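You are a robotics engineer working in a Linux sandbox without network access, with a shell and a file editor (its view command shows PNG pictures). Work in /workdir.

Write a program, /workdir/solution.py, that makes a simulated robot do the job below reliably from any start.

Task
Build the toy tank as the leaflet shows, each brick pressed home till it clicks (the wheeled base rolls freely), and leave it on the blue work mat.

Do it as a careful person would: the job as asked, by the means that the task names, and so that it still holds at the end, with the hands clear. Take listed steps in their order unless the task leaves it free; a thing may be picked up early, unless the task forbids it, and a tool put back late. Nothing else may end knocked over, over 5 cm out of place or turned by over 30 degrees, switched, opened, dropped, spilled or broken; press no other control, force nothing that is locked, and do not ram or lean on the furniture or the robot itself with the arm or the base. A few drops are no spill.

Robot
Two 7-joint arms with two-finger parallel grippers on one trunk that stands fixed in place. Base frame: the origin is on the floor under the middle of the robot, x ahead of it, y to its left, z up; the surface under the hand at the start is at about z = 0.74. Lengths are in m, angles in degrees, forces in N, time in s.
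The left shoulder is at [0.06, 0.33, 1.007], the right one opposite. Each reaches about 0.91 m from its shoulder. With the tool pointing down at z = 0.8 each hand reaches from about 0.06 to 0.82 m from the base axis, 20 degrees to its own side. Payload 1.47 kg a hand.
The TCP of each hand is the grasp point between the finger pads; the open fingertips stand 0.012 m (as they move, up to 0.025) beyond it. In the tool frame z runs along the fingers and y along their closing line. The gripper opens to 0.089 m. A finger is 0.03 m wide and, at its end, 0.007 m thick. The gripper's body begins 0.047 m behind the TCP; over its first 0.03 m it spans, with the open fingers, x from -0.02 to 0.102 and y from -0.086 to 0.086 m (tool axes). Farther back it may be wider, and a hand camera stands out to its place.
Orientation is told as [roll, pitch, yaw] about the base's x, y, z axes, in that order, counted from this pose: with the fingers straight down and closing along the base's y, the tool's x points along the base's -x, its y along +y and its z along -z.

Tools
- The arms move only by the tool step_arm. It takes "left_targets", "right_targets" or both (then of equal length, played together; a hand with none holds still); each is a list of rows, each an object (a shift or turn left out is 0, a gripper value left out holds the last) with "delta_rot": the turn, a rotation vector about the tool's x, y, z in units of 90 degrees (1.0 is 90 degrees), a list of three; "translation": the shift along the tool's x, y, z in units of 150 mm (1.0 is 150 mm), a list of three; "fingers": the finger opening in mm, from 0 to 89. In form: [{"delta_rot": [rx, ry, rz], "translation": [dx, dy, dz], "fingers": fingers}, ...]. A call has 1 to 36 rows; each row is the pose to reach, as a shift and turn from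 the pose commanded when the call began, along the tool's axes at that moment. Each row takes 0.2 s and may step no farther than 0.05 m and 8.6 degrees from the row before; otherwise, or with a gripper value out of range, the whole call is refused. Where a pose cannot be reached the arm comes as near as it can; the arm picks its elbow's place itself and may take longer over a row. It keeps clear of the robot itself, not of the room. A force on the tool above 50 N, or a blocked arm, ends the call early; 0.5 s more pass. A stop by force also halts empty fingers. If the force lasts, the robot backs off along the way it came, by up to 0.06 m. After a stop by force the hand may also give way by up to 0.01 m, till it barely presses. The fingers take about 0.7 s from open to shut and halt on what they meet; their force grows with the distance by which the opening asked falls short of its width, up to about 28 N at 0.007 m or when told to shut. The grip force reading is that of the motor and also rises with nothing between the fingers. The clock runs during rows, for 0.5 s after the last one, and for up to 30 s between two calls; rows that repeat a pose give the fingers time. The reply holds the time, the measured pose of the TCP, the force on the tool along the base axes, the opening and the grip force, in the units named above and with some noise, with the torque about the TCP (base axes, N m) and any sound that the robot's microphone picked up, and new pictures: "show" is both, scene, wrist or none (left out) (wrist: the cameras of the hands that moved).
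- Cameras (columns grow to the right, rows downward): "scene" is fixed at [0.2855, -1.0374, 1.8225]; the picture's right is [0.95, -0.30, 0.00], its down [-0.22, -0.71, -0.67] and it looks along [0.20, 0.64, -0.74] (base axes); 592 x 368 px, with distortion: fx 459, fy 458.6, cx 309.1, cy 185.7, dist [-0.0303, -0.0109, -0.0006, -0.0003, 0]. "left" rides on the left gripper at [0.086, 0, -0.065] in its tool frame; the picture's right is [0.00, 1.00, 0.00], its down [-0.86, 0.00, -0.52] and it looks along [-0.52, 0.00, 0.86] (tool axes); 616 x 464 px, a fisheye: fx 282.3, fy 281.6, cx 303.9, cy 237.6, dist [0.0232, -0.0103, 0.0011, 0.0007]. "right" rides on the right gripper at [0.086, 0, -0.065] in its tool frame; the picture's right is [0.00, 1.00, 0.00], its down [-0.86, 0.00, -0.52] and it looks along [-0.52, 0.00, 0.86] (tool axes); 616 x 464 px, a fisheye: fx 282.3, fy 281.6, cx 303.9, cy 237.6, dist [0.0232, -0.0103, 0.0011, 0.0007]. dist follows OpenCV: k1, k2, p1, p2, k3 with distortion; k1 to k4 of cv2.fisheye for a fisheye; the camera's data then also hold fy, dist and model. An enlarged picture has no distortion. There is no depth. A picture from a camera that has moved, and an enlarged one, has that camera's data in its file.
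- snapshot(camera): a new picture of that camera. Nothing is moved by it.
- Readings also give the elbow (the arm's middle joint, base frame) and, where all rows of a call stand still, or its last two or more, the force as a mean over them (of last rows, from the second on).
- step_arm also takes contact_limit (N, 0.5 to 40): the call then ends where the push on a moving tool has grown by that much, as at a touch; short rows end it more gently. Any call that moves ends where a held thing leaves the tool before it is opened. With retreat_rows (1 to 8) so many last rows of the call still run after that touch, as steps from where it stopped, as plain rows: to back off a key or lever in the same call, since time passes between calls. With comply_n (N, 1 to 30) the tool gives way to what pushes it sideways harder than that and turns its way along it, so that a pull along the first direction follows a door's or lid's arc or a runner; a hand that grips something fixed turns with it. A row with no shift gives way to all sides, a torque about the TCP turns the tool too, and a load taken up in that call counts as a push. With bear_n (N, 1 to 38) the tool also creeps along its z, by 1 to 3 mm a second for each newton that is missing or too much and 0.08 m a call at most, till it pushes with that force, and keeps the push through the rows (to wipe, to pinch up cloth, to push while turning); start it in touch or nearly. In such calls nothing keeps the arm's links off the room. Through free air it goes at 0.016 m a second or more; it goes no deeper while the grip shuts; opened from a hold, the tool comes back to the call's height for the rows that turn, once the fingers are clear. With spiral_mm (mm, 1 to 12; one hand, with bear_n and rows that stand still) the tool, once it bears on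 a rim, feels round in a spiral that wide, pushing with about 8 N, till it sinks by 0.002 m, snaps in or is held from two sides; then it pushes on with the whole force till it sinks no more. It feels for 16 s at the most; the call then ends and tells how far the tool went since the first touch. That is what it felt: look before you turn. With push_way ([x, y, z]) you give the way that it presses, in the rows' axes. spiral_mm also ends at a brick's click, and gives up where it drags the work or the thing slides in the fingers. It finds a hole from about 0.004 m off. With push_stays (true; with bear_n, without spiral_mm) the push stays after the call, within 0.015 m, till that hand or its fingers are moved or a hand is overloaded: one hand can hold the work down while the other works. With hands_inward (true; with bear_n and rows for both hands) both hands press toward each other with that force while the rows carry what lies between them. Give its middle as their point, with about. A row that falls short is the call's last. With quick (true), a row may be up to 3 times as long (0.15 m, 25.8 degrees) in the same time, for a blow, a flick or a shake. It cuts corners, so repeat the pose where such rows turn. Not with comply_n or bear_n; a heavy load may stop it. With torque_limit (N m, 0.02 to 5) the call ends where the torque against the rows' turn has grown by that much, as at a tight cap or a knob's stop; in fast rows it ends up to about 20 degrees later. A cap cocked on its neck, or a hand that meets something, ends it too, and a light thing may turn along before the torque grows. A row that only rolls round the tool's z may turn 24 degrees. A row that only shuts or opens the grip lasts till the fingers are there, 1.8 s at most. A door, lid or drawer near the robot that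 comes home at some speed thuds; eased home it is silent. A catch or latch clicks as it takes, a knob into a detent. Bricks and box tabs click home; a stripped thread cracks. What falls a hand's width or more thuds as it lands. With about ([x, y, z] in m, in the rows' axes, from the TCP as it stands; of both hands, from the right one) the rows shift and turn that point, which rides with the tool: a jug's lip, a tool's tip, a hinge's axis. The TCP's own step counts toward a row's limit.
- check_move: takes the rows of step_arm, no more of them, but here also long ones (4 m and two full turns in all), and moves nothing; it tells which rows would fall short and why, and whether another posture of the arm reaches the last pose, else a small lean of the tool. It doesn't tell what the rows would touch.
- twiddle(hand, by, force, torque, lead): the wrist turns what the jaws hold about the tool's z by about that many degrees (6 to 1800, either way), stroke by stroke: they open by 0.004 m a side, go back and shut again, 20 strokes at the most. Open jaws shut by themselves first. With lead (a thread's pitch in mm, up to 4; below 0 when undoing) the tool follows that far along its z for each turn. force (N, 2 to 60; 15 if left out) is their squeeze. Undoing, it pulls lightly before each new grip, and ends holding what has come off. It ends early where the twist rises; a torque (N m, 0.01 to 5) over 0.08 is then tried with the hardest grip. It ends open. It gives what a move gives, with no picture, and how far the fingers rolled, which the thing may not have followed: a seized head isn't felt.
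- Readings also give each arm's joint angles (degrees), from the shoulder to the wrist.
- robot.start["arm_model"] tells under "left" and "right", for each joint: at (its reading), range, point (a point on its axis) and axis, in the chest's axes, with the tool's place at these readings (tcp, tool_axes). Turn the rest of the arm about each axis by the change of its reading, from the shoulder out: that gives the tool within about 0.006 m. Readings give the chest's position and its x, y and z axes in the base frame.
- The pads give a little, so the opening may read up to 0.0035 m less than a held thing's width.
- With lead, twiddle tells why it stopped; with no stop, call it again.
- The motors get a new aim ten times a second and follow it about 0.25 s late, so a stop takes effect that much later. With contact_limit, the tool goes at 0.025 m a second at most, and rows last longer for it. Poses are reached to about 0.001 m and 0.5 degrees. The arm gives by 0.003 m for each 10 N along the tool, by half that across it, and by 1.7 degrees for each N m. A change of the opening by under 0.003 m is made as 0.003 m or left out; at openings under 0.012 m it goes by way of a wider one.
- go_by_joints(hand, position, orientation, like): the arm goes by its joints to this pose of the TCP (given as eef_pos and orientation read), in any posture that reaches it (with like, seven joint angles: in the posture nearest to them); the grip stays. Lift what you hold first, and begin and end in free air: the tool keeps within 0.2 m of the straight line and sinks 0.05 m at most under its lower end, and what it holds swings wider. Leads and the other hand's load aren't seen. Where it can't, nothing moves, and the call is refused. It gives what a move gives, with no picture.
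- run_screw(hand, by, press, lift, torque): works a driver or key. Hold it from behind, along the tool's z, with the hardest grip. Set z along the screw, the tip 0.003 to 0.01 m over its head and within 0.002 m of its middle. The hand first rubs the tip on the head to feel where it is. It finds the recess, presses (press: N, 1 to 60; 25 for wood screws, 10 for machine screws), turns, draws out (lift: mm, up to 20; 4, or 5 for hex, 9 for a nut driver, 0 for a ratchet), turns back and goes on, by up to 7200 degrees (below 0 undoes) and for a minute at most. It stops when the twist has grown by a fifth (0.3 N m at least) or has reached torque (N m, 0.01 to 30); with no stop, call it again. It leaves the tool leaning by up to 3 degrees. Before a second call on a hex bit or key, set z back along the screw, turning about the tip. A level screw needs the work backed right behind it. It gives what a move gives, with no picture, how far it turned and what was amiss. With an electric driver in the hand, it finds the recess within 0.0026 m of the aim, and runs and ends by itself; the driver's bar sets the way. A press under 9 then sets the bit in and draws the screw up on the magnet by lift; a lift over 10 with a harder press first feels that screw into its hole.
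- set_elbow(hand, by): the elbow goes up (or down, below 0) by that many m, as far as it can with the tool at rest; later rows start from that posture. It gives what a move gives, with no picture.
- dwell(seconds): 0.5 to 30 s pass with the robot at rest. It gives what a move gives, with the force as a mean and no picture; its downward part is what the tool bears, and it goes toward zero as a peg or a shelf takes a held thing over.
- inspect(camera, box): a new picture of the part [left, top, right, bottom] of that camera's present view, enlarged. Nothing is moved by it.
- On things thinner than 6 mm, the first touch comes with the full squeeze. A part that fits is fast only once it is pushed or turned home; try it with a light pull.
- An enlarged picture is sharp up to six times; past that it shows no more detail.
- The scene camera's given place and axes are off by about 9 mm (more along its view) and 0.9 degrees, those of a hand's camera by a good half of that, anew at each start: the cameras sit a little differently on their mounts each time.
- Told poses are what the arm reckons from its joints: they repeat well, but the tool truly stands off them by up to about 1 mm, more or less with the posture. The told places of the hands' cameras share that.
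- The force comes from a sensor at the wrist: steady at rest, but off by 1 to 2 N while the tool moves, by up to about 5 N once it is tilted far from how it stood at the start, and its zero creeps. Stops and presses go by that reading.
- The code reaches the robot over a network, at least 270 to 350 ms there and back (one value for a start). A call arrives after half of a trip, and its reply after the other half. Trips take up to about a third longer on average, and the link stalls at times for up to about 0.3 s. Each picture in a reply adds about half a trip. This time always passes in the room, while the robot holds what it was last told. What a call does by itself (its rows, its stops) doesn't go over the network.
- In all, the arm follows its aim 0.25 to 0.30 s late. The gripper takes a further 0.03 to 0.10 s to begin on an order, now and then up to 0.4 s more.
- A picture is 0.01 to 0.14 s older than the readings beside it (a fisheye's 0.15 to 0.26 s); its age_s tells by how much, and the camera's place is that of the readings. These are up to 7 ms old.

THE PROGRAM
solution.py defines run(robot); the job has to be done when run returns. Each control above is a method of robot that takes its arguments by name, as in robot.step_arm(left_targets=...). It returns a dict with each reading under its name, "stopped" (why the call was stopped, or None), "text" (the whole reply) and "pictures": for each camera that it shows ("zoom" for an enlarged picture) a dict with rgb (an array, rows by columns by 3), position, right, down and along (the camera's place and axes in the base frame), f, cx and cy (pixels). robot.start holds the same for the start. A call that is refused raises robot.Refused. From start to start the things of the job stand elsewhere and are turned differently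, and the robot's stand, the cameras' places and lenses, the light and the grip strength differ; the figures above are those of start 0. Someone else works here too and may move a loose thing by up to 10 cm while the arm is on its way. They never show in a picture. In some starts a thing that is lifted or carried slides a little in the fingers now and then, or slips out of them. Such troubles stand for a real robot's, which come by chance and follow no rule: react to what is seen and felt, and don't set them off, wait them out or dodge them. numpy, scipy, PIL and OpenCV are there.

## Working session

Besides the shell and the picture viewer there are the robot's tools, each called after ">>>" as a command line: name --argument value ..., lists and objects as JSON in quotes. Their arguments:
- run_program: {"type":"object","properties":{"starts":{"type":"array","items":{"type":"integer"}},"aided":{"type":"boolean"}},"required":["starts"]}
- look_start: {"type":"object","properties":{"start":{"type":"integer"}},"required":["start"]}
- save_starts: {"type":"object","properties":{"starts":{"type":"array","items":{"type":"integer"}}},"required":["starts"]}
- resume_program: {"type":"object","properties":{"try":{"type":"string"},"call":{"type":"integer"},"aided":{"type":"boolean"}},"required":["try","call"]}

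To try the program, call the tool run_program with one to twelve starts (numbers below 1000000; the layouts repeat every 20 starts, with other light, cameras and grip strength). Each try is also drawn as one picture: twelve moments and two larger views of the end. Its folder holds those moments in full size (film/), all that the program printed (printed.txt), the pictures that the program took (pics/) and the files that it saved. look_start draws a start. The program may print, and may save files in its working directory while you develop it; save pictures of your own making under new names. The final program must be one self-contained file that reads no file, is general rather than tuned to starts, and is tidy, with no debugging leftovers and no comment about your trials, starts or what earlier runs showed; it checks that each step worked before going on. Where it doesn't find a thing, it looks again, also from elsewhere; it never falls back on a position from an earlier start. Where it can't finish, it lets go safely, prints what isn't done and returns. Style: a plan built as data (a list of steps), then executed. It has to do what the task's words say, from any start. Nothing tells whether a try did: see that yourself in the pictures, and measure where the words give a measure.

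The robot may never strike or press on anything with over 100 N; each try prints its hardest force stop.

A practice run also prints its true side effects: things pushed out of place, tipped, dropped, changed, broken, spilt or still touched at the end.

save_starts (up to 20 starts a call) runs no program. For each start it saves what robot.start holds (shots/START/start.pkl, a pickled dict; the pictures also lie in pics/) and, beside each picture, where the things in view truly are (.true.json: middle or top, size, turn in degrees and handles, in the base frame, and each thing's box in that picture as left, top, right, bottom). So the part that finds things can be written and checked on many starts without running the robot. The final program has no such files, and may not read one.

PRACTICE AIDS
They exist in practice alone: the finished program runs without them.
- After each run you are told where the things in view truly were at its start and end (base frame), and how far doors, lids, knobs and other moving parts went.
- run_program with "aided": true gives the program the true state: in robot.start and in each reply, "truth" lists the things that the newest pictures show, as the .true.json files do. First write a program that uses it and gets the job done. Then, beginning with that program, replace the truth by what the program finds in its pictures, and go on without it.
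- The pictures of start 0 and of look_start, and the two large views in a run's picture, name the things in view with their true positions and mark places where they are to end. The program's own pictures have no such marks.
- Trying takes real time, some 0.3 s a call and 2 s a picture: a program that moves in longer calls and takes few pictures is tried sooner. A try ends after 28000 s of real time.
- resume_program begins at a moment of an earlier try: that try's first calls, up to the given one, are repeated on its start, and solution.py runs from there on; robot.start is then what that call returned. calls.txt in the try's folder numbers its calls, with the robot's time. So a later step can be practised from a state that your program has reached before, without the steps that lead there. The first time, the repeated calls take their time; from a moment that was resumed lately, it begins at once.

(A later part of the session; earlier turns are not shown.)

```bash
cd /workdir; cat src/70_handling.py src/75_strays.py
```

```text
# --------------------------------------------------------------------------------------- handling

LOOK_HEIGHT, CARRY_HEIGHT = 55.0, 30.0
PITCHES = 0, 12, -12, 24, -24, 36
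BASE_GRIP_OFFSET, BASE_GRIP_HEIGHT = 24.0, 27.0


@dataclass(frozen=True)
class Grip:
    kind: Kind
    across: str
    offset: float
    tips: float
    turn: int = 0
    pitch: int = 0          # the hand leans about its closing line, to reach farther
    skew: int = 0           # the fingers come at an angle, and turn the part as they shut

    @property
    def width(self):
        return 2 * self.kind.half[int(self.across == 'y')]

    @property
    def span(self):
        """The opening at which the fingers meet the part."""
        return (self.width + 40 * abs(np.sin(np.radians(self.skew)))) / np.cos(np.radians(self.skew))

    @property
    def awkwardness(self):
        return abs(self.pitch) + 2 * abs(self.skew)

    def hand(self, shut=True):
        """The hand's pose in the part's frame."""
        x, y, yaw = (self.offset, 0, 0) if self.across == 'y' else (0, self.offset, 90)
        corner = FINGER_HALF_WIDTH * abs(np.sin(np.radians(self.pitch)))
        tips = frame((x, y, self.tips + corner), yaw + self.turn + (0 if shut else self.skew), self.pitch)
        return tips @ frame((0, 0, finger_depth(self.width)))


def any_grips(kind):
    """All the grips by which a part can be moved about."""
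    if kind is BASE:
        return [Grip(kind, 'y', side * BASE_GRIP_OFFSET, BASE_GRIP_HEIGHT, 0, pitch) for side in (-1, 1) for pitch in (0, 8, -8)]
    grips = []
    for across, width, length in (('x', *kind.half), ('y', *kind.half[::-1])):
        if width < 35 and (across == 'y' or kind.period < 360):
            offsets = (0, length - 16, 16 - length) if length > 20 else (0, 7, -7)
            skews = (0, 18, -18, 36, -36) if length > width else (0,)
            grips += [Grip(kind, across, offset, 1.2 if kind.height == LEVEL else 5.0, turn, pitch, skew)
                      for offset, turn, pitch, skew in product(offsets, range(0, kind.period, 180), PITCHES, skews)]
    return grips


@dataclass
class Grasp:
    grip: Grip
    pose: np.ndarray        # the part's pose; of a symmetric part, the one that the grip is meant for
    opening: float
    merit: float

    @property
    def hand(self):
        return self.pose @ self.grip.hand(shut=False)


def best_grasp(arm, thing, grips, points):
    """Of the least awkward ways to take a thing, the one that leaves the fingers most room; or None."""
    points = points[norm(points[:, :2] - thing.xy, axis=1) < 330]
    poses = [thing.pose @ frame(yaw=turn) for turn in range(0, 360, thing.kind.period)]
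    best = None
    for grip in sorted(grips, key=lambda grip: grip.awkwardness):
        if best and grip.awkwardness > best.grip.awkwardness:
            break
        for pose, hand in zip(poses, poses @ grip.hand(shut=False)):
            if arm.reaches(hand) and arm.reaches(raised(hand, LOOK_HEIGHT)):
                for slack in (16, 12, 8):
                    gap = clearance(raised(hand, -min(grip.tips, 6)), grip.span + slack, points)
                    merit = min(gap, slack / 2) - abs(arm.posture(hand)[1] - 180) / 150 - abs(grip.offset) / 20
                    if gap > 2 and (best is None or merit > best.merit):
                        best = Grasp(grip, pose, grip.span + slack, merit)
                    if gap > slack / 2:
                        break
    return best


class Mover(Worker):
    """Takes loose parts up and sets them down."""

    def grasp_for(self, arm, thing, grips):
        return best_grasp(arm, thing, grips, self.table.obstacles(thing))

    def look_closely(self, arm, thing, grasp):
        """Makes sure of a part's kind and place from just above it."""
        kind, table = thing.kind, self.table
        view = arm.closeup(raised(thing.pose, kind.height / 2)[:3, 3], norm(kind.half) + 22)
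        blockers = table.neighbours(thing.xy, thing)
        pose, share = view.locate(grasp.pose, kind.shape, 5, (-3, 0, 3), blockers=blockers)
        dbg_log('  close look', kind.name, params(inv(grasp.pose) @ pose), share)  # DBG
        dbg_draw(view, [(pose, kind.shape)], 'pick')  # DBG
        if share < (FAIR_FIT if kind.peg else GOOD_FIT):
            table.things.remove(thing)
            raise Trouble(f'the {kind.name} is not where it was', thing.xy)
        grasp.pose = frame((*pose[:2, 3], table.ground(pose[:2, 3])), yaw_of(grasp.pose if kind.peg else pose))
        thing.pose = grasp.pose

    def pick(self, arm, thing, grasp):
        grip, table = grasp.grip, self.table
        self.go(arm, raised(grasp.hand, LOOK_HEIGHT), grasp.opening)
        self.look_closely(arm, thing, grasp)
        hand = grasp.hand
        arm.move(raised(hand, LOOK_HEIGHT), raised(hand, thing.kind.height - grip.tips + 12))
        drop = arm.aim[2, 3] - hand[2, 3]
        table.things.remove(thing)
        if thing.kind is BASE:
            blocked = arm.touch((drop, 2)) and arm.pose[2, 3] > hand[2, 3] + 1.5
        else:
            spare = grip.tips + (finger_depth(grip.width) - finger_depth(arm.opening)) * hand[2, 2]
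            met = arm.touch((drop + spare - 3, 4), (drop + spare + 7, 1.2))
            error = arm.pose[2, 3] + spare - hand[2, 3]
            dbg_log('  table touch', met, error, arm.force)  # DBG
            blocked = not met or abs(error) > 3.2
            if error > 1 and -60 < table.inside_mat(thing.xy) < 0:
                error -= MAT_THICKNESS
            hand = raised(hand, error)
        if blocked:
            raise Trouble(f'the fingers did not get down beside the {thing.kind.name}', thing.xy)
        arm.move(hand)
        self.take_hold(arm, thing.kind, hand, grip.hand(), grip.width)
        arm.move(raised(hand, CARRY_HEIGHT))

    def take_hold(self, arm, kind, hand, hold, width):
        """Shuts the fingers on a part. The pose that the hand should have is given in the room and in the part's frame."""
        opening = arm.opening
        arm.grip(0)
        dbg_log('  gripped', arm.opening, width, arm.link.reply[arm.side + '_grip_force'], params(inv(hand) @ arm.pose))  # DBG
        if not -4.5 < arm.opening - width < 2:
            arm.grip(opening)
            raise Trouble(f'the {kind.name} was not gripped', hand[:2, 3])
        DBG['gripped'] = arm.link.reply['time'], arm.pose[:3, 3]  # DBG
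        arm.load = Thing(kind, shifted(inv(hold), (inv(arm.pose) @ hand)[:3, 3] * (1, 0, 1)))

    def put_down(self, arm, pose):
        """Sets the held part down at this pose. Returns it as it stands."""
        load, width = arm.load, arm.opening
        hand = pose @ inv(load.pose)
        self.go(arm, raised(hand, CARRY_HEIGHT))
        if not arm.touch((CARRY_HEIGHT - 4, 4), (CARRY_HEIGHT + 5, 1.2)) or arm.pose[2, 3] > hand[2, 3] + 14:
            raise Trouble(f'the {load.kind.name} did not come down on the table', pose[:2, 3])
        stands = arm.pose @ load.pose
        arm.aim = arm.pose
        arm.load = None
        arm.grip(width + 12)
        arm.move(raised(hand, LOOK_HEIGHT))
        return Thing(load.kind, frame((*stands[:2, 3], pose[2, 3]), yaw_of(stands)))

    def free_spot(self, arm, then=(), rest=np.eye(4)):
        """A clear place to rest the held part, where the right hand can then take it by one of these grips."""
        table, right, load, kind = self.table, self.right, arm.load, arm.load.kind
        if lowest(rest @ inv(load.pose), arm.opening) < -6:
            raise Trouble(f'the {kind.name} cannot be set down as it is held')
        points = np.vstack([table.obstacles(), table.site.outline()])
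        nearest, tall = cKDTree(points[:, :2]), cKDTree(points[points[:, 2] > table.height + 150, :2])
        spots = grid(np.arange(table.low[0] + 30, table.mat[0, 3] + 200, 14),
                     np.arange(table.low[1] + 130, table.high[1] - 130, 14)).reshape(-1, 3)
        reach = np.array([arm.distance(spots), right.distance(spots)])
        spots = spots[(reach.min(0) > 230) & (reach.max(0) < 700)]
        far = np.maximum(arm.distance(spots), right.distance(spots))
        way = norm(spots[:, :2] - table.site.xy, axis=1) + norm(spots[:, :2] - arm.aim[:2, 3], axis=1)
        options = []
        for turn in range(-180, 180, 30):
            yaw = yaw_of(arm.aim @ load.pose @ inv(rest)) + turn
            feet = spots[:, None] + apply(frame(yaw=yaw) @ rest, kind.footprint + kind.middle)
            room, inside = nearest.query(feet[..., :2], distance_upper_bound=50)[0].min(1), table.inside_mat(feet)
            fine = (room > 16) & ((inside > 7).all(1) | (inside < -9).all(1)) & (feet[..., 0].min(1) > table.low[0] + 30)
            cost = 0.2 * way + 0.1 * abs(turn) - 5 * np.minimum(room, 50) + np.maximum(far - 620, 0)
            options += [(cost[i], *spots[i, :2], yaw) for i in np.flatnonzero(fine)]
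        for _, x, y, yaw in sorted(options)[:3000]:
            pose = frame((x, y, table.ground((x, y))), yaw) @ rest
            hand = pose @ inv(load.pose)
            wrist, twist = arm.posture(hand)
            if (arm.reaches(hand) and arm.reaches(raised(hand, LOOK_HEIGHT)) and abs(twist - 180) < 155
                    and tall.query(wrist[:2])[0] > 120 and clearance(hand, arm.opening + 12, points) > 6):
                grasp = best_grasp(right, Thing(kind, pose), then, points)
                if not then or grasp and grasp.merit > 2.5:
                    return pose
        raise Trouble(f'there is no free place for the {kind.name}')

    def shift(self, thing, then):
        """Takes a part to where the right hand can get one of these grips on it; or clears the way to it."""
        grips = any_grips(thing.kind)
        arms = sorted((self.left, self.right), key=lambda arm: arm.distance(thing.xy))
        for arm in arms:
            grasp = self.grasp_for(arm, thing, grips)
            if grasp:
                dbg_log('shift', arm.side, thing.kind.name, thing.xy, grasp.grip.across, grasp.grip.offset, grasp.grip.pitch)  # DBG
                self.pick(arm, thing, grasp)
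                self.table.things.append(self.put_down(arm, self.free_spot(arm, then)))
                return
        others = [other for other in self.table.things if other is not thing and other.kind.model and norm(other.xy - thing.xy) < 130]
        for other in sorted(others, key=lambda other: norm(other.xy - thing.xy)):
            if any(self.grasp_for(arm, other, any_grips(other.kind)) for arm in arms):
                return self.shift(other, any_grips(other.kind))
        self.table.things.remove(thing)
        raise Trouble(f'the {thing.kind.name} cannot be gripped where it lies', thing.xy)


# ---------------------------------------------------------------------------------- dropped parts

HUNT_RADIUS = 54.0
SLOPES = np.array(sorted(np.linspace(-0.7, 0.7, 29), key=abs), np.float32)
QUARTER_TURNS = [nudge((0, 0, 0, *turn)) for turn in Rotation.create_group('O').as_rotvec(degrees=True)]


def lying_poses(kind):
    """The part on each of its faces and at all headings, with its middle at the origin."""
    sides = [frame(pitch=90) @ frame(yaw=spin) for spin in np.arange(0, kind.period, 22.5 if kind.round else 90)]
    step = np.degrees(2.4 / norm([*kind.half, kind.height / 2]))
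    for face, period in [(frame(), kind.period), (frame(roll=180), kind.period)] + [(side, 360) for side in sides]:
        for yaw in np.arange(0, period, step):
            yield face @ frame(-kind.middle), frame(yaw=yaw)


def settle(relief, cells, points, heading):
    """How high and how tilted a solid through these points comes to rest, with its middle over each cell."""
    points = points[np.argsort(points[:, 2])]
    feet = points[np.unique((points[:, :2] / 4).round(), axis=0, return_index=True)[1]].astype(np.float32)
    under = cells[:, None] + (apply(heading, feet)[:, :2] / RELIEF_CELL).round().astype(int)
    gaps = relief[under[..., 0], under[..., 1]] - feet[:, 2]
    slopes = np.zeros((len(cells), 2), np.float32)
    uneven = np.flatnonzero(np.ptp(gaps + feet[:, 2], axis=1) > 1)
    longer = np.ptp(feet[:, :2], axis=0).argmax()
    for axis in (longer, 1 - longer, longer):
        level = gaps[uneven] + slopes[uneven, axis, None] * feet[:, axis]
        slopes[uneven, axis] = SLOPES[np.argmin([(level - slope * feet[:, axis]).max(1) for slope in SLOPES], 0)]
        gaps[uneven] = level - slopes[uneven, axis, None] * feet[:, axis]
    turns = np.c_[np.arctan(slopes[:, 1]), -np.arctan(slopes[:, 0]), np.zeros(len(cells))] @ heading[:3, :3].T
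    return gaps.max(1), Rotation.from_rotvec(turns).as_matrix()


def fit_loose(view, thing, blockers, ranges):
    """The pose nearby that fits a part which may lie any way, and the share of its edges that were found."""
    middle, back = thing.pose @ frame(thing.kind.middle), frame(-thing.kind.middle)
    camera = view.camera
    x, share = adjust([(view, thing.shape, blockers, lambda x: (camera, about(middle, x) @ back))], (5, 5, 1.2, 4, 4, 5), ranges)
    return about(middle, x) @ back, share


def find_stray(view, table, kind, xy):
    """A part of this kind that has come to rest any way up, on the table or on known things, near a place; or None."""
    view.map_edges(view.scale(frame((*xy, table.height + 20))), 0.7)
    for thing in table.things:
        pose, share = view.locate(thing.pose, thing.shape, 8)
        if share > 0.5:
            thing.pose = pose
    blockers = table.neighbours(xy)
    for pose, shape in blockers:
        view.discount(pose, shape)
    span = int((HUNT_RADIUS + 75) / RELIEF_CELL)
    relief = table.relief(xy - span * RELIEF_CELL, 2 * span + 1)
    cells = grid(range(-span, span), range(-span, span)).reshape(-1, 3)[:, :2].astype(int)
    cells = cells[norm(cells, axis=1) < HUNT_RADIUS / RELIEF_CELL]
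    guesses = []
    for face, heading in lying_poses(kind):
        heights, tilts = settle(relief, cells + span, apply(face, kind.shape.outline()), heading)
        pose = shifted(heading @ face, (*xy, np.median(heights)))
        origins = np.c_[xy + cells * RELIEF_CELL, heights] + tilts @ (heading @ face)[:3, 3]
        scores, shown = view.support(pose, kind.shape, origins - pose[:3, 3], tilts=tilts)
        best = scores.argmax()
        pose[:3, :3], pose[:3, 3] = tilts[best] @ pose[:3, :3], origins[best]
        guesses.append(((scores[best] - 0.15) * shown ** 0.5, Thing(kind, pose)))
    found, merit = None, 0
    for score, guess in sorted(guesses, key=lambda guess: -guess[0])[:30]:
        pose, share = fit_loose(view, guess, blockers, (3, 2, *FIT_RANGES))
        fresh, shown = view.support(pose, kind.shape, np.zeros((1, 3)), blockers)
        dbg_log('    stray %.2f share %.2f fresh %.2f shown %.0f' % (score, share, fresh[0], shown), apply(pose, kind.middle), pose[2, :3], params(inv(guess.pose) @ pose))  # DBG
        if share > 0.55 and fresh[0] > 0.2 and (share - 0.45) * shown > merit:
            if kind.colour in [*colours_of(view, pose, kind.shape, table.white, blockers), None]:
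                found, merit = Thing(kind, pose), (share - 0.45) * shown
    dbg_draw(view, [(found.pose, kind.shape)] * bool(found) if found else [(max(guesses, key=lambda g: g[0])[1].pose, kind.shape)] + blockers[:1], 'stray')  # DBG
    return found


@dataclass
class Turning:
    """A way to take a part as it lies, and to set it down with the same or another face up."""
    hold: np.ndarray        # the hand's pose in the part's frame
    width: float
    rest: np.ndarray        # the part's pose when set down at the origin
    merit: float


def turns_to_upright(kind, up):
    """How many quarter turns in the hand it takes until a part stands, when this axis of it points up."""
    if abs(up[2]) > 0.7:
        return 0 if up[2] > 0 else 3
    return 1 if 2 * kind.half @ np.abs(up[1::-1]) < WIDEST - 20 else 2


def turnings(thing, floor):
    """The ways to bring a part nearer to standing on the table that keep the hand off the floor, the best first."""
    kind, outline, ways = thing.kind, thing.shape.outline(), []
    spin = np.degrees(np.arctan2(thing.pose[2, 1], thing.pose[2, 0]))
    spins = [0] if not kind.round else [spin] if abs(thing.pose[2, 2]) < 0.7 else [0, 30, 60]
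    for box in (frame(yaw=spin) @ quarter for spin in spins for quarter in QUARTER_TURNS):
        points = apply(inv(box), outline)
        low, high = points.min(0), points.max(0)
        width = high[1] - low[1]
        if (thing.pose @ box)[2, 2] < 0.7 or width > WIDEST - 20:
            continue
        faces = [points[np.abs(points[:, 1] - y) < 0.3] for y in (low[1], high[1])]
        topples = np.degrees(np.arctan2(high[2] - low[2], high[0] - low[0]))
        for turn in [0, 90] + [90 - lean for lean in (10, 20, 30) if lean + 18 < topples]:
            rest = frame(pitch=turn) @ inv(box) @ frame(-kind.middle)
            rest = raised(rest, -apply(rest, outline)[:, 2].min())
            left = turns_to_upright(kind, -box[:3, 0] if turn else box[:3, 2])
            if turn and left >= turns_to_upright(kind, box[:3, 2]):
                continue
            for pitch, x, z in product((-27, -20, -10, 0, 10, 20), np.linspace(low[0] - 8, high[0] + 8, 15),
                                       np.arange(max(low[2], high[2] - 24), high[2], 1.5)):
                tips = frame((x, (low[1] + high[1]) / 2, z), pitch=pitch)
                hold = box @ tips @ frame((0, 0, finger_depth(width)))
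                bite = min(face[np.abs(face[:, 0]) < FINGER_HALF_WIDTH - 1, 2].max(initial=0)
                           for face in (apply(inv(tips), face) for face in faces))
                if bite > 2.5 and lowest(thing.pose @ hold, width) > floor + 0.7 and lowest(rest @ hold, width) > 0.7:
                    lever = norm(apply(inv(box @ tips), kind.middle) - (0, 0, 4))
                    ease = min(bite, 9) - lever / 10 - -turn % 90 / 10 - (abs(pitch) + abs(pitch + turn)) / 40
                    ways.append(Turning(hold, width, rest, ease - 30 * left))
    return sorted(ways, key=lambda way: -way.merit)


class Finder(Mover):
    """Finds the parts, also those that have been moved or dropped, and gets them into the right hand."""

    def hunt(self, kind, xy, turn):
        table = self.table
        arm = self.look_from(xy, 140, turn)
        view = arm.closeup((*xy, table.height + 20), HUNT_RADIUS + kind.half.max() + 15)
        thing = find_stray(view, table, kind, xy)
        dbg_log('  hunt', kind.name, xy, turn, thing and params(thing.pose))  # DBG
        if thing:
            table.things.append(thing)

    def searches(self, kind):
        """Looks for a kind of part in ever more places, and pauses after each look."""
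        table = self.table
        yield
        if kind in table.dropped:
            place = table.dropped[kind]
            spots = sorted(table.strange_spots(), key=lambda spot: norm(spot - place))
            for turn, spot in product((0, 150), [spot for spot in spots[:2] if norm(spot - place) < 170] + [place]):
                yield self.hunt(kind, spot, turn)
        yield self.look_at_strange()
        for shift, turn in ((-40, 60), 0), ((40, -50), 150), ((0, 110), 80):
            table.things = [thing for thing in table.things if not thing.kind.model]
            yield self.survey(shift)
            yield self.look_at_strange()
            tanks = [apply(thing.pose, (x, 0, 0))[:2] for thing in table.things if not thing.kind.model for x in (-45, 45)]
            for spot in table.strange_spots()[:4] + tanks * (kind in table.dropped):
                yield self.hunt(kind, spot, turn)

    def find(self, kind):
        """Accounts for all things of this kind. Returns one that has to be stood up, or else the handiest."""
        table, found = self.table, []
        for _ in self.searches(kind):
            found = [thing for thing in table.things if thing.kind is kind]
            if len(found) == table.stock.count(kind):
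                break
        if not found:
            raise Trouble(f'no {kind.name} was found')
        return min(found, key=lambda thing: (table.stands(thing), self.right.distance(thing.xy)))

    def turning_for(self, thing):
        """A hand, and a way for it to take a part that does not stand on the table."""
        table = self.table
        others = table.obstacles(thing)
        others = others[norm(others[:, :2] - thing.xy, axis=1) < 330]
        points = np.vstack([others, thing.outline()])
        for way in turnings(thing, table.ground(thing.outline()).max()):
            hand = thing.pose @ way.hold
            for arm in sorted((self.left, self.right), key=lambda arm: arm.distance(thing.xy)):
                if (arm.reaches(hand) and arm.reaches(raised(hand, LOOK_HEIGHT)) and clearance(hand, way.width, others) > 1
                        and all(clearance(raised(hand, up), way.width + 12, points) > 1 for up in (0, 8, 16, 30))):
                    return arm, way
        table.things.remove(thing)
        raise Trouble(f'the {thing.kind.name} cannot be gripped as it lies', thing.xy)

    def stand_up(self, thing):
        """Takes a part from where it fell, and sets it on a free spot: upright, or a quarter turn nearer to that."""
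        table, kind = self.table, thing.kind
        arm, way = self.turning_for(thing)
        dbg_log('stand up', arm.side, kind.name, way.width, way.merit, 'pick', params(thing.pose @ way.hold), 'put', params(way.rest @ way.hold), 'up', way.rest[2, :3])  # DBG
        self.go(arm, raised(thing.pose @ way.hold, LOOK_HEIGHT), way.width + 12)
        table.things.remove(thing)
        table.dropped[kind] = thing.xy
        view = arm.closeup(apply(thing.pose, kind.middle), norm(kind.half) + 22)
        blockers = table.neighbours(thing.xy)
        steps = np.arange(-5, 5.1)
        start = view.search([thing.pose], kind.shape, grid(steps, steps).reshape(-1, 3), blockers)
        pose, share = fit_loose(view, Thing(kind, start), blockers, FIT_RANGES)
        dbg_log('  close look', params(inv(thing.pose) @ pose), share)  # DBG
        dbg_draw(view, [(pose, kind.shape)], 'pick')  # DBG
        if share < FAIR_FIT:
            raise Trouble(f'the {kind.name} is not where it was', thing.xy)
        hand = shifted(thing.pose @ way.hold, apply(pose, kind.middle) - apply(thing.pose, kind.middle))
        arm.move(raised(hand, LOOK_HEIGHT), raised(hand, 30))
        if arm.touch((22, 3), (30, 1.2)):
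            if arm.pose[2, 3] > hand[2, 3] + 3:
                raise Trouble(f'the fingers did not get down beside the {kind.name}', thing.xy)
            arm.move(raised(arm.aim, 0.7))
        self.take_hold(arm, kind, hand, way.hold, way.width)
        arm.move(raised(hand, CARRY_HEIGHT))
        pose = self.free_spot(arm, rest=way.rest)
        self.put_down(arm, pose)
        table.strange = np.vstack([table.strange, Thing(kind, pose).outline()[::10]])
        table.dropped[kind] = apply(pose, kind.middle)[:2]
        self.look_at(table.dropped[kind], 190)

    def standing(self, kind):
        """The handiest thing of this kind, once all of them stand on the table."""
        for _ in range(6):
            thing = self.find(kind)
            if self.table.stands(thing):
                self.table.dropped.pop(kind, None)
                return thing
            self.stand_up(thing)
        raise Trouble(f'the {kind.name} could not be stood up')

    def fetch(self, grips):
        """Gets a part into the right hand by one of these grips."""
        table, kind = self.table, grips[0].kind
        for _ in range(5):
            thing = self.standing(kind)
            grasp = self.grasp_for(self.right, thing, grips)
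            if grasp and (kind is BASE or table.stands_level(thing)):
                dbg_log('fetch', kind.name, thing.xy, grasp.grip.turn, grasp.opening, grasp.merit)  # DBG
                self.pick(self.right, thing, grasp)
                return
            self.shift(thing, grips)
        raise Trouble(f'the {kind.name} could not be fetched')
```

```bash
cd /workdir; cat src/80_build.py; cat dev/debug.py dev/t_go.py dev/build.py
```

```text
# --------------------------------------------------------------------------------------- building

SIGHT_HEIGHT = 31.0
FEEL_FORCE = 4.0
TRIES = 8


class Builder(Finder):
    """Sets the base on the mat and presses the parts onto it."""

    def __init__(self, robot):
        super().__init__(robot)
        self.tank, self.done = None, []
        self.placed, self.clicks_before = None, 0

    def take_stock(self):
        self.survey()
        self.look_at_strange()

    def choose_site(self):
        """A place on the mat where the tank's wheels roll across the right arm's reach."""
        table, arm = self.table, self.right
        parts = [cKDTree(thing.outline()[:, :2]) for thing in table.things if thing.kind is not BASE]
        body = grid(np.linspace(-72, 72, 10), np.linspace(-48, 48, 7)).reshape(-1, 3)
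        best = None
        for x, y, _ in grid(np.arange(-60, 31, 10), np.arange(-60, 61, 10)).reshape(-1, 3) + table.mat[:3, 3]:
            for side in (-90, 90):
                pose = frame((x, y, table.height + MAT_THICKNESS), arm.azimuth((x, y)) + side)
                points = apply(pose, body)
                hands = [pose @ frame((along, 0, 55), yaw) for along in (-56, 56) for yaw in (0, -side + 180, 180)]
                if table.inside_mat(points).min() > 8 and min(clearance(hand, WIDEST, table.leaflet) for hand in hands) > 12:
                    gaps = np.array([part.query(points[:, :2])[0].min() for part in parts])
                    cost = (100 * (gaps < 15).sum() + 20 * (gaps < 60).sum() + 0.5 * abs(arm.distance((x, y)) - 440)
                            - min(table.inside_mat(points).min(), 18))
                    if best is None or cost < best[0]:
                        best = cost, pose
        if best is None:
            raise Trouble('there is no room on the mat')
        table.site = Thing(tank_after(PLAN), best[1])
        dbg_log('site', table.site.xy - table.mat[:2, 3], yaw_of(best[1]), self.right.distance(table.site.xy), best[0])  # DBG

    def in_the_way(self):
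        """The loose parts that lie on the site, or that the tank would shut in."""
        table = self.table
        outline = table.site.outline()
        site = cKDTree(outline[:, :2])
        found = []
        for thing in table.things:
            gap = site.query(thing.outline()[:, :2])[0].min()
            if thing.kind.model and thing.kind is not BASE and (gap < 15 or gap < 110 and not any(
                    best_grasp(arm, thing, any_grips(thing.kind), outline) for arm in (self.right, self.left))):
                found.append(thing)
        return found

    def grips_for(self, step):
        """The step's grips with which the right hand reaches the part's place on the tank."""
        slot = (self.tank or self.table.site).pose @ step.slot
        grips = [Grip(step.kind, step.across, step.offset, step.tips, turn) for turn in (0, 180)]
        grips = [grip for grip in grips if abs(self.right.posture(slot @ grip.hand())[1] - 180) < 140
                 and clearance(slot @ grip.hand(), grip.width + 10, self.table.leaflet) > 0]
        if not grips:
            raise Trouble(f'the hand does not reach the place of the {step.kind.name}')
        return grips

    def clear_site(self):
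        for _ in range(8):
            for thing in self.in_the_way()[:1]:
                self.shift(thing, self.grips_for(next(step for step in PLAN if step.kind is thing.kind)))

    def set_base(self):
        table, arm = self.table, self.right
        self.choose_site()
        self.clear_site()
        self.fetch(any_grips(BASE))
        poses = [table.site.pose, table.site.pose @ frame(yaw=180)]
        pose = min(poses, key=lambda pose: abs(arm.posture(pose @ inv(arm.load.pose))[1] - arm.posture(arm.aim)[1]))
        self.tank = Thing(tank_after([]), self.put_down(arm, pose).pose @ inv(pose) @ table.site.pose)
        table.things.append(self.tank)
        table.stock[0] = self.tank.kind

    def view_of(self, step):
        """A picture of the tank, with the step's place on it in the middle."""
        pose = self.tank.pose
        return self.right.closeup(0.6 * (pose @ step.slot)[:3, 3] + 0.4 * apply(pose, (0, 0, DECK_HEIGHT)) + (0, 0, 10), 80)

    def sight(self, step):
        """Finds the tank, and the part in the hand, in one picture."""
        tank, load, hand = self.tank, self.right.load, self.right.pose
        view = self.view_of(step)
        self.find_load(view)
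        self.find_tank(view, [(hand @ load.pose, load.shape)])
        dbg_draw(view, [(hand @ load.pose, load.shape), (tank.pose, tank.shape)], 'sight')  # DBG

    def find_load(self, view):
        """Finds the part in the fingers: where it was before or, if it has slid, higher or lower and leaning."""
        load = self.right.load
        blockers = [(self.tank.pose, self.tank.shape)]
        twist = 0.02 if load.kind.peg else 3 if load.kind.round else 0.5

        def fit(pitch, sideways, slides, prior):
            shifts = np.array(list(product(np.arange(-sideways, sideways + 0.1, 0.75), [0], slides))) @ view.hand[:3, :3].T
            start = inv(view.hand) @ view.search([view.hand @ about(load.pose, (0, 0, 0, 0, pitch, 0))], load.shape, shifts, blockers)
            x, share = adjust([(view, load.shape, blockers, lambda x: (view.camera, view.hand @ about(start, x)))], prior)
            return share, about(start, x)

        unmoved = fit(0, 4.5, [0], (3, 1, 0.25, 0.3, 1.5, twist))
        sideways, prior = (0, 0.3) if load.kind.round else (3, 2)
        slid = max((fit(pitch, sideways, range(-11, 7), (prior, 1, 3, 0.3, 3, twist)) for pitch in range(-9, 10, 3)), key=lambda fit: fit[0])
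        for share, pose in (unmoved, slid): dbg_log('  load', pose[:3, 3] - load.pose[:3, 3], params(pose @ inv(load.pose))[3:], share)  # DBG
        lead = -0.08 if abs(unmoved[1][0, 3] - load.pose[0, 3]) > 1.8 else 0.2 if load.kind.peg else 0.08
        share, pose = slid if slid[0] > unmoved[0] + lead else unmoved
        if share < FAIR_FIT:
            raise Trouble(f'the {load.kind.name} sits askew in the fingers')
        load.pose = pose

    def find_tank(self, view, blockers=()):
        tank = self.tank
        blockers = [*blockers, *self.table.neighbours(tank.xy, tank)]
        shifts = grid(np.arange(-40, 40.1, 1), np.arange(-5, 5.1, 1)).reshape(-1, 3) @ tank.pose[:3, :3].T
        pose = view.search([tank.pose @ frame(yaw=turn) for turn in (0, -1.5, 1.5, -3, 3)], tank.shape, shifts, blockers)
        level = self.table.stands_level(tank)
        pose, share = view.refine(pose, tank.shape, (9, 9, 0.25, 0.02, 0.02, 3) if level else (9, 9, 1, 1, 1, 3), blockers)
        dbg_log('  tank', params(inv(tank.pose) @ pose), share)  # DBG
        if share < 0.5:
            self.table.lose(tank)
            raise Trouble('the tank is not where it was', tank.xy)
        tank.pose = frame((*pose[:2, 3], self.table.ground(pose[:2, 3])), yaw_of(pose)) if level else pose

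    def hand_at(self, step, shift):
        """The hand's pose that holds the part at this shift from its place on the tank."""
        return self.tank.pose @ step.slot @ frame(shift) @ inv(self.right.load.pose)

    def miss(self, step):
        """Where the held part is, from its place on the tank."""
        return params(inv(self.tank.pose @ step.slot) @ self.right.pose @ self.right.load.pose)

    def line_up(self, step, dodge):
        """Lowers the part to just over its studs, and tells whether the way was free."""
        arm, top = self.right, max(step.rests)
        aim = (inv(self.tank.pose) @ arm.aim)[:2, :2] @ dodge + (0.25 * step.ledge, 0.35 * arm.inward() @ self.tank.pose[:3, 1])
        aside = np.add(aim, np.multiply(step.side, 1.5))
        for height in (22, 14, top + 3):
            if not arm.grope(self.hand_at(step, (*aside, height))):
                dbg_log('  early touch', self.miss(step))  # DBG
                return False
            dbg_log('    lower', self.miss(step), arm.force)  # DBG
        arm.grope(self.hand_at(step, (*aim, top + 2)))
        dbg_log('    lined', self.miss(step), arm.force)  # DBG
        return True

    def seat(self, step):
        """Presses the held part onto its studs, and tells whether it went onto them."""
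        arm, clicks = self.right, self.right.clicks
        across = self.tank.pose[:3, 1] * np.sign(arm.inward() @ self.tank.pose[:3, 1])
        heights = []
        for force, sway in ((FEEL_FORCE, None), (FEEL_FORCE, 2.4 * across), (0.7 * step.force, None), (step.force, None)):
            arm.bear(force, sway)
            heights.append(self.miss(step)[2])
            dbg_log('    bear', force, self.miss(step), arm.force @ self.tank.pose[:3, :3], arm.clicks - clicks)  # DBG
            if arm.clicks > clicks or heights[-1] < -3:
                break
        arm.ease()
        dbg_log('  eased', self.miss(step), arm.force @ self.tank.pose[:3, :3])  # DBG
        if arm.clicks > clicks:
            return True
        if heights[0] - heights[-1] < 0.4 + 0.03 * step.force:
            if self.holds_fast(step):
                return True
            felt = min((rest - 0.1 - 0.012 * step.force - heights[-1] for rest in step.rests), key=abs)
            arm.load.pose = raised(arm.load.pose, felt)
            return False
        self.sight(step)
        dbg_log('  seen', self.miss(step))  # DBG
        return self.miss(step)[2] < 3.2 and norm(self.miss(step)[:2]) < 1.8 or self.holds_fast(step)

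    def holds_fast(self, step):
        """Tries the held part with a light pull. If the tank comes up with it, that is set down again."""
        arm, tank, down = self.right, self.tank, self.right.aim
        arm.move(raised(down, 6), step=2)
        view = self.view_of(step)
        blockers = [(arm.pose @ arm.load.pose, arm.load.shape)]
        shifts = np.array(list(product(np.arange(-4, 4.1), np.arange(-4, 4.1), range(7)))) @ tank.pose[:3, :3].T
        pose = view.search([tank.pose @ frame(pitch=pitch) for pitch in (0, -2, 2)], tank.shape, shifts, blockers)
        pose, share = view.refine(pose, tank.shape, (9, 9, 5, 2, 3, 3), blockers)
        rise = (pose @ step.slot - tank.pose @ step.slot)[2, 3]
        dbg_log('  pull', rise, params(inv(tank.pose) @ pose), share)  # DBG
        if rise < 2.7 and share > FAIR_FIT:
            return False
        arm.move(down, step=2)
        return True

    def insert(self, step):
        """Puts the held part on its studs and lets go."""
        arm = self.right
        above = (*np.multiply(step.side, 3), SIGHT_HEIGHT)
        self.go(arm, self.hand_at(step, above))
        dbg_checkpoint(self, PLAN.index(step), 'h%02d' % PLAN.index(step))  # DBG
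        for dodge in (0, 0), (0, 0), (0.6, 0), (-0.6, 0), (0, 0.5), (0, -0.5):
            self.sight(step)
            self.clicks_before = arm.clicks
            if self.line_up(step, dodge):
                self.placed = step
                if self.seat(step):
                    arm.load = None
                    if not step.kind.peg:
                        self.roll_back()
                    arm.grip(arm.opening + 9)
                    arm.move(raised(arm.aim, 32))
                    return
                self.placed = None
            arm.move(raised(arm.aim, 6), self.hand_at(step, above))
        raise Trouble(f'the {step.kind.name} did not find its studs')

    def roll_back(self):
        """Rolls the tank, by the part just put on, back to its site if it has strayed and the way is free."""
        arm, tank = self.right, self.tank
        ahead = tank.pose[:2, 0]
        way = ahead * ((self.table.site.xy - tank.xy) @ ahead)
        others = cKDTree(self.table.obstacles(tank)[:, :2])
        if norm(way) > 8 and all(others.query(tank.outline()[:, :2] + share * way)[0].min() > 4 for share in (0.3, 0.6, 1)):
            dbg_log('  roll back', way)  # DBG
            arm.move(shifted(arm.aim, way), step=4)
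            tank.pose = shifted(tank.pose, way)

    def gap(self, step):
        """How far the part on the tank stands above its place."""
        tank, shape = self.tank, step.kind.shape
        view = self.right.closeup((tank.pose @ step.slot)[:3, 3], 80)
        self.find_tank(view, [(tank.pose @ step.slot, shape)])
        slot, blockers = tank.pose @ step.slot, [(tank.pose, tank.shape)]
        pose = view.search([slot], shape, np.outer(np.arange(-1, 6, 0.5), (0, 0, 1)), blockers)
        pose, share = view.refine(pose, shape, (0.02, 0.02, 3, 1, 1, 0.02), blockers)
        dbg_log('  check', params(inv(slot) @ pose), share)  # DBG
        dbg_draw(view, [(pose, shape), (tank.pose, tank.shape)], 'check')  # DBG
        if share < FAIR_FIT:
            self.give_up_on(step, 'is not in its place')
        return pose[2, 3] - slot[2, 3]

    def give_up_on(self, step, why):
        """Counts a part that was put on the tank as dropped there."""
        self.placed = None
        place = self.table.dropped[step.kind] = (self.tank.pose @ step.slot)[:2, 3]
        raise Trouble(f'the {step.kind.name} {why}', place)

    def push_home(self, step, share):
        """Presses on the part's studs with the shut fingers, that share of the way from its middle to an end."""
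        arm, tank, kind = self.right, self.tank, step.kind
        top = tank.pose @ step.slot @ frame((0, 0, kind.height + STUD_HEIGHT + finger_depth(0)))
        x = -8 if kind.period == 360 else -np.clip(step.slot[0, 3] / 40, -1.2, 1.2) * (kind.half[0] > 10)
        y = step.offset if kind.peg else 0
        spot = np.array([x, y, 0.0])
        spot[kind.half.argmax()] += share * (min(kind.half.max(), 32) - 8)
        hand = frame(apply(top, spot), yaw_of(arm.aim))
        arm.move(raised(hand, 12), fingers=0)
        arm.grip(0)
        arm.move(raised(hand, 6))
        clicks = arm.clicks
        for force in (4, 9) if kind.peg else (4, 12, 20, 26, 32, 38):
            arm.bear(force)
            dbg_log('    push', force, params(inv(hand) @ arm.pose), arm.force @ tank.pose[:3, :3], arm.clicks - clicks)  # DBG
            if arm.clicks > clicks:
                break
        arm.ease()
        arm.move(raised(arm.aim, 8), step=2)
        arm.move(raised(hand, 30), fingers=50)

    def add(self, step):
        """Fetches a part and presses it home."""
        arm, table = self.right, self.table
        dbg_log('STEP', PLAN.index(step), step.kind.name)  # DBG
        self.tank = self.find(self.tank.kind)
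        if self.placed:
            hand = self.tank.pose @ step.slot @ self.grips_for(step)[0].hand()
            self.go(arm, raised(hand, step.kind.height + 30), 50)
        else:
            if not arm.load:
                self.bring_back()
                self.fetch(self.grips_for(step))
                self.tank = self.find(self.tank.kind)
            self.insert(step)
        for share in (0, 0.6, -0.6, 0, None):
            if self.gap(step) < 1.6 and arm.clicks > self.clicks_before:
                break
            if share is None:
                self.give_up_on(step, 'did not click home')
            self.push_home(step, share)
        self.placed, self.clicks_before = None, arm.clicks
        self.done.append(step)
        table.stock.remove(step.kind)
        table.stock[0] = self.tank.kind = tank_after(self.done)

    def on_mat(self):
        return self.table.inside_mat(self.tank.feet()).min() > 0

    def reach_down(self, kind, pose, hold, width):
        """Takes hold of the tank, or of a part on it, which is at this pose in the tank's frame."""
        arm, tank = self.right, self.tank
        self.go(arm, raised(tank.pose @ pose @ hold, LOOK_HEIGHT), width + 9)
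        self.find_tank(arm.closeup(apply(tank.pose, (0, 0, 50)), 90))
        hand = tank.pose @ pose @ hold
        arm.move(raised(hand, 30))
        if not arm.grope(hand) and arm.pose[2, 3] > hand[2, 3] + 2.5:
            raise Trouble(f'the fingers did not get down beside the {kind.name}', tank.xy)
        self.take_hold(arm, kind, hand, hold, width)

    def bring_back(self):
        """Carries the tank back to its site if it has been moved, and there is something to hold it by."""
        arm, table, site = self.right, self.table, self.table.site
        off = params(inv(self.tank.pose) @ site.pose)
        if self.on_mat() and abs(off[1]) < 30 and abs(wrap(off[5], 180)) < 20:
            return
        if abs(off[5]) > 90:
            site.pose = site.pose @ frame(yaw=180)
        self.clear_site()
        tank = self.tank = self.find(self.tank.kind)
        holds = [(grip.hand(), grip.width) for grip in any_grips(BASE)]
        for step, turn in product(reversed(self.done), (0, 180)):
            if not step.kind.peg:
                grip = Grip(step.kind, step.across, step.offset, step.tips + 1, turn)
                holds.append((step.slot @ grip.hand(), grip.width))
        for hold, width in holds:
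            hands = tank.pose @ hold, site.pose @ hold
            if (all(map(arm.reaches, hands)) and clearance(hands[0], width + 9, table.obstacles()) > 0.9
                    and clearance(hands[1], width + 9, table.obstacles(tank)) > 3):
                dbg_log('bring back', off, params(hold), width)  # DBG
                self.reach_down(tank.kind, frame(), hold, width)
                table.things.remove(tank)
                arm.move(raised(arm.aim, CARRY_HEIGHT))
                self.tank = self.put_down(arm, site.pose)
                table.things.append(self.tank)
                return

    def finish(self):
        """Makes sure that the tank stands on the mat, and takes the hand away."""
        self.look_at(self.tank.xy)
        self.tank = self.find(self.tank.kind)
        if not self.on_mat():
            self.bring_back()
            raise Trouble('the tank was not on the mat')
        self.park(self.right)

    def free_hand(self, arm):
        """Lifts a hand clear, and sets down what it holds. A part that is on its studs is left there."""
        table = self.table
        arm.ease()
        if arm.load and arm.opening < 8:
            dbg_log('LOST', arm.load.kind.name, arm.pose[:3, 3], 'after', arm.link.reply['time'] - DBG['gripped'][0], arm.pose[:3, 3] - DBG['gripped'][1], 'to tank', self.tank and norm(self.tank.xy - arm.pose[:2, 3]))  # DBG
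            table.dropped[arm.load.kind], arm.load = arm.pose[:2, 3], None
        if arm.load and self.placed:
            arm.load = None
            arm.grip(arm.opening + 9)
        arm.move(raised(arm.aim, np.clip(table.height + 150 - arm.aim[2, 3], 0, 55)))
        if arm.load:
            table.things.append(self.put_down(arm, self.free_spot(arm)))

    def let_go(self, arm):
        """Frees a hand. If its part cannot be carried off, that is lowered and let go where it is."""
        for _ in range(3):
            with suppress(Trouble):
                return self.free_hand(arm)
        if arm.load:
            arm.touch((arm.aim[2, 3] - self.table.height, 4))
            self.table.dropped[arm.load.kind], arm.load = arm.pose[:2, 3], None
            arm.grip(arm.opening + 12)
            self.free_hand(arm)

    def regrip(self, thing):
        """Takes up the next part again if it lies at its place, and leaves it if it sticks. Tells whether it lay there."""
        arm, kind = self.right, thing.kind
        if self.tank is None or [step.kind for step in PLAN[len(self.done):][:1]] != [kind]:
            return False
        step, self.tank = PLAN[len(self.done)], self.find(self.tank.kind)
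        off = inv(self.tank.pose @ step.slot) @ thing.pose
        twist = 0 if kind.peg else wrap(yaw_of(off), kind.period)
        if norm(off[:2, 3]) > 3 or off[2, 3] > 8 or tilt_of(off) > 6 or abs(twist) > 5:
            return False
        dbg_log('regrip', params(off))  # DBG
        grip = self.grips_for(step)[0]
        self.table.things = [other for other in self.table.things if other is not thing]
        self.reach_down(kind, step.slot @ frame(off[:3, 3], twist), grip.hand(), grip.width)
        del self.table.dropped[kind]
        self.placed = step
        if self.holds_fast(step):
            self.free_hand(arm)
        else:
            self.placed = None
            arm.move(raised(arm.aim, SIGHT_HEIGHT - 10))
        return True

    def recover(self, trouble):
        """Frees the hands after a trouble, looks at where it happened, and gathers what was dropped."""
        for arm in list(self.out):
            self.let_go(arm)
        for place in [place for place in (trouble.place, *self.table.dropped.values()) if place is not None]:
            self.look_at(place)
        for kind in list(self.table.dropped):
            if not self.regrip(self.find(kind)):
                self.standing(kind)

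    def attempt(self, job):
        """Does a job, and tries again after each trouble. Returns the last trouble if it is not done."""
        trouble = None
        for _ in range(TRIES):
            try:
                if trouble:
                    self.recover(trouble)
                job()
                return None
            except Trouble as new:
                trouble = new
            except (ValueError, cv2.error) as error:
                dbg_log('ERROR', __import__('traceback').format_exc())  # DBG
                trouble = Trouble(f'a picture could not be made out ({error})')
            dbg_log('TROUBLE', trouble)  # DBG
        return trouble


def run(robot):
    builder = Builder(robot)
    jobs = [('find the table, the mat and the leaflet', builder.get_bearings),
            ('find the parts', builder.take_stock),
            ('set the wheeled base on the mat', builder.set_base),
            *[(f'press on a {step.kind.name} (picture {step.panel})', partial(builder.add, step)) for step in PLAN],
            ('leave the tank on the mat', builder.finish)]
    for number, (_, job) in enumerate(jobs):
        dbg_checkpoint(builder, number - 3) if number > 1 else None  # DBG
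        trouble = builder.attempt(job)
        if trouble:
            for arm in list(builder.out):
                with suppress(Trouble):
                    builder.let_go(arm)
                    builder.park(arm)
            print(f'Stopped, because {trouble}. Not done:', *[what for what, _ in jobs[number:]], sep='\n  ')
            dbg_log('GAVE UP', trouble)  # DBG
            return
    print(f'The tank stands on the mat, and all {len(PLAN)} parts clicked home.')


import pickle, time
np.set_printoptions(precision=2, suppress=True, linewidth=200)
DBG = dict(log=None, n=0, pics=[], t0=time.time(), link=None)
def dbg_log(*a):
    if DBG['log'] is None: DBG['log'] = open('log.txt', 'w')
    t = DBG['link'].reply['time'] if DBG['link'] else 0
    print('[%.0f|%.0f]' % (t, time.time() - DBG['t0']), *[('%.2f' % x if isinstance(x, float) else x) for x in a], file=DBG['log'], flush=True)
def dbg_reply(arm, reply):
    DBG['link'] = arm.link
    extra = [l for l in reply['text'].split('\n') if l and not l.startswith(('left_', 'right_', 'chest', 'time', 'right joints allow', 'left joints allow'))]
    extra = [l for l in extra if 'grown by' not in l and not l.startswith('stops so far')]
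    if extra: dbg_log('  reply', arm.side, ' | '.join(extra)[:300])
def dbg_picture(arm, what, picture, hand, a, b):
    DBG['n'] += 1
    p = dict(picture); p['rgb'] = cv2.imencode('.png', p['rgb'])[1]
    pickle.dump(dict(side=arm.side, what=what, picture=p, hand=hand, mount=arm.mount, opening=arm.opening, a=a, b=b, t=arm.link.reply['time'], joints=arm.link.reply[arm.side + '_joint angles']), open('p%03d.pkl' % DBG['n'], 'wb'))
def dbg_guess(kind, pose, merit, score, share, shown, light):
    dbg_log('    guess', DBG['n'], kind.name, pose[:3, 3], 'merit %.0f score %.2f share %.2f shown %.0f' % (merit, score, share, shown))
def dbg_found(view, thing):
    dbg_log('  found', DBG['n'], thing and (thing.kind.name, thing.pose[:3, 3], round(yaw_of(thing.pose), 1)))
def dbg_draw(view, items, name):
    im = np.ascontiguousarray((255 * (view.rgb / 255.) ** 0.6).astype(np.uint8))
    for i, (pose, shape) in enumerate(items):
        others = [it for j, it in enumerate(items) if j != i]
        for u in view.edges(pose, shape, others)[1]:
            cv2.circle(im, tuple(np.round(u * 16).astype(int).tolist()), 9, ((255, 0, 0), (0, 255, 255), (255, 0, 255))[i % 3], -1, cv2.LINE_AA, 4)
    cv2.imwrite('v%03d_%s.jpg' % (DBG['n'], name), im[..., ::-1], [cv2.IMWRITE_JPEG_QUALITY, 93])
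def dbg_overview(o, table):
    im = np.clip(o.colours, 0, 255).astype(np.uint8); im[~o.seen] //= 3
    for m, c in ((o.top, (0, 255, 0)), (o.mat, (0, 255, 255))):
        cv2.drawContours(im, cv2.findContours(m.astype(np.uint8), cv2.RETR_LIST, cv2.CHAIN_APPROX_NONE)[0], -1, c, 1)
    for P, c in [(table.leaflet, (255, 0, 255)), (table.strange, (255, 0, 0))] + [(apply(t.pose, t.kind.footprint), (255, 255, 0)) for t in table.things]:
        for u in o.cells(P): cv2.circle(im, tuple(u.round().astype(int).tolist()), 1, c, -1)
    cv2.imwrite('o%03d.jpg' % DBG['n'], im[::-1, ::-1, ::-1])
def dbg_checkpoint(w, n, name=None):
    T = w.table; pack = lambda t: t and (t.kind.name, t.pose)
    pickle.dump(dict(table={**T.__dict__, 'things': [pack(t) for t in T.things], 'stock': None, 'dropped': {}, 'site': pack(T.site)}, n=n, calls=DBG['calls'],
                     arms={a.side: {k: v for k, v in a.__dict__.items() if k not in ('link', 'load')} | dict(load=pack(a.load), out=a in w.out) for a in (w.left, w.right)}),
                open('ck%d.pkl' % DBG['calls'], 'wb'))
    dbg_log('CHECKPOINT', name or n, 'call', DBG['calls'])
def dbg_restore(robot):
    st = pickle.loads(CK); n = st['n']; K = {k.name: k for k in [BASE] + [s.kind for s in PLAN]}; K['tank'] = tank_after(PLAN[:max(n, 0)]); un = lambda p: p and Thing(K[p[0]], p[1])
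    w = Builder.__new__(Builder); w.link = Link(robot); w.out = set(); DBG['link'] = w.link; DBG['calls'] = st['calls']
    for side, d in st['arms'].items():
        a = Arm.__new__(Arm); a.__dict__.update(d); a.link = w.link; a.load = un(d['load']); setattr(w, side, a)
        if d['out']: w.out.add(a)
    T = w.table = Table(); stock = T.stock; T.__dict__.update(st['table'])
    if 'loose' in st['table']: T.things = T.loose + ([('tank', T.tank[1])] if T.tank else []); del T.loose, T.tank
    T.things = [un(p) for p in T.things]; T.site = T.site and Thing(tank_after(PLAN), T.site[1])
    T.stock = stock if n < 0 else [K['tank']] + [s.kind for s in PLAN[n:]]
    w.tank = next((t for t in T.things if t.kind is K['tank']), None); w.placed = None; w.done = PLAN[:max(n, 0)]; w.clicks_before = w.right.clicks; T.dropped = {}
    if 'left_eef_pos' not in w.link.reply: w.link.call('dwell', seconds=0.5)
    return w, n
run_all = run
def run(robot):
    if 'CK' not in globals(): return run_all(robot)
    w, n = dbg_restore(robot)
    jobs = ([w.set_base] if n < 0 else []) + [partial(w.add, s) for s in PLAN[max(n, 0):]] + [w.finish]
    for job in jobs:
        t = w.attempt(job)
        if t: dbg_log('GAVE UP', t); return
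"""build.py [final] [ck.pkl] [extra.py]: joins src/*.py into solution.py; 'final' strips the debug lines."""
import sys, glob, re, base64
final = 'final' in sys.argv[1:]
text = ''.join(open(f).read() for f in sorted(glob.glob('/workdir/src/*.py')))
if final:
    text = re.sub(r'[^\n]*# DBG<.*?# DBG>\n', '', text, flags=re.S)
    text = re.sub(r'[^\n]*# DBG\n', '', text)
else:
    text += open('/workdir/dev/debug.py').read()
    for f in sys.argv[1:]:
        if f.endswith('.pkl'): text += '\nimport base64\nCK = base64.b64decode(%r)\n' % base64.b64encode(open(f, 'rb').read())
        else: text += '\n' + open(f).read()
compile(text, 'solution.py', 'exec')
open('/workdir/solution.py', 'w').write(text)
```

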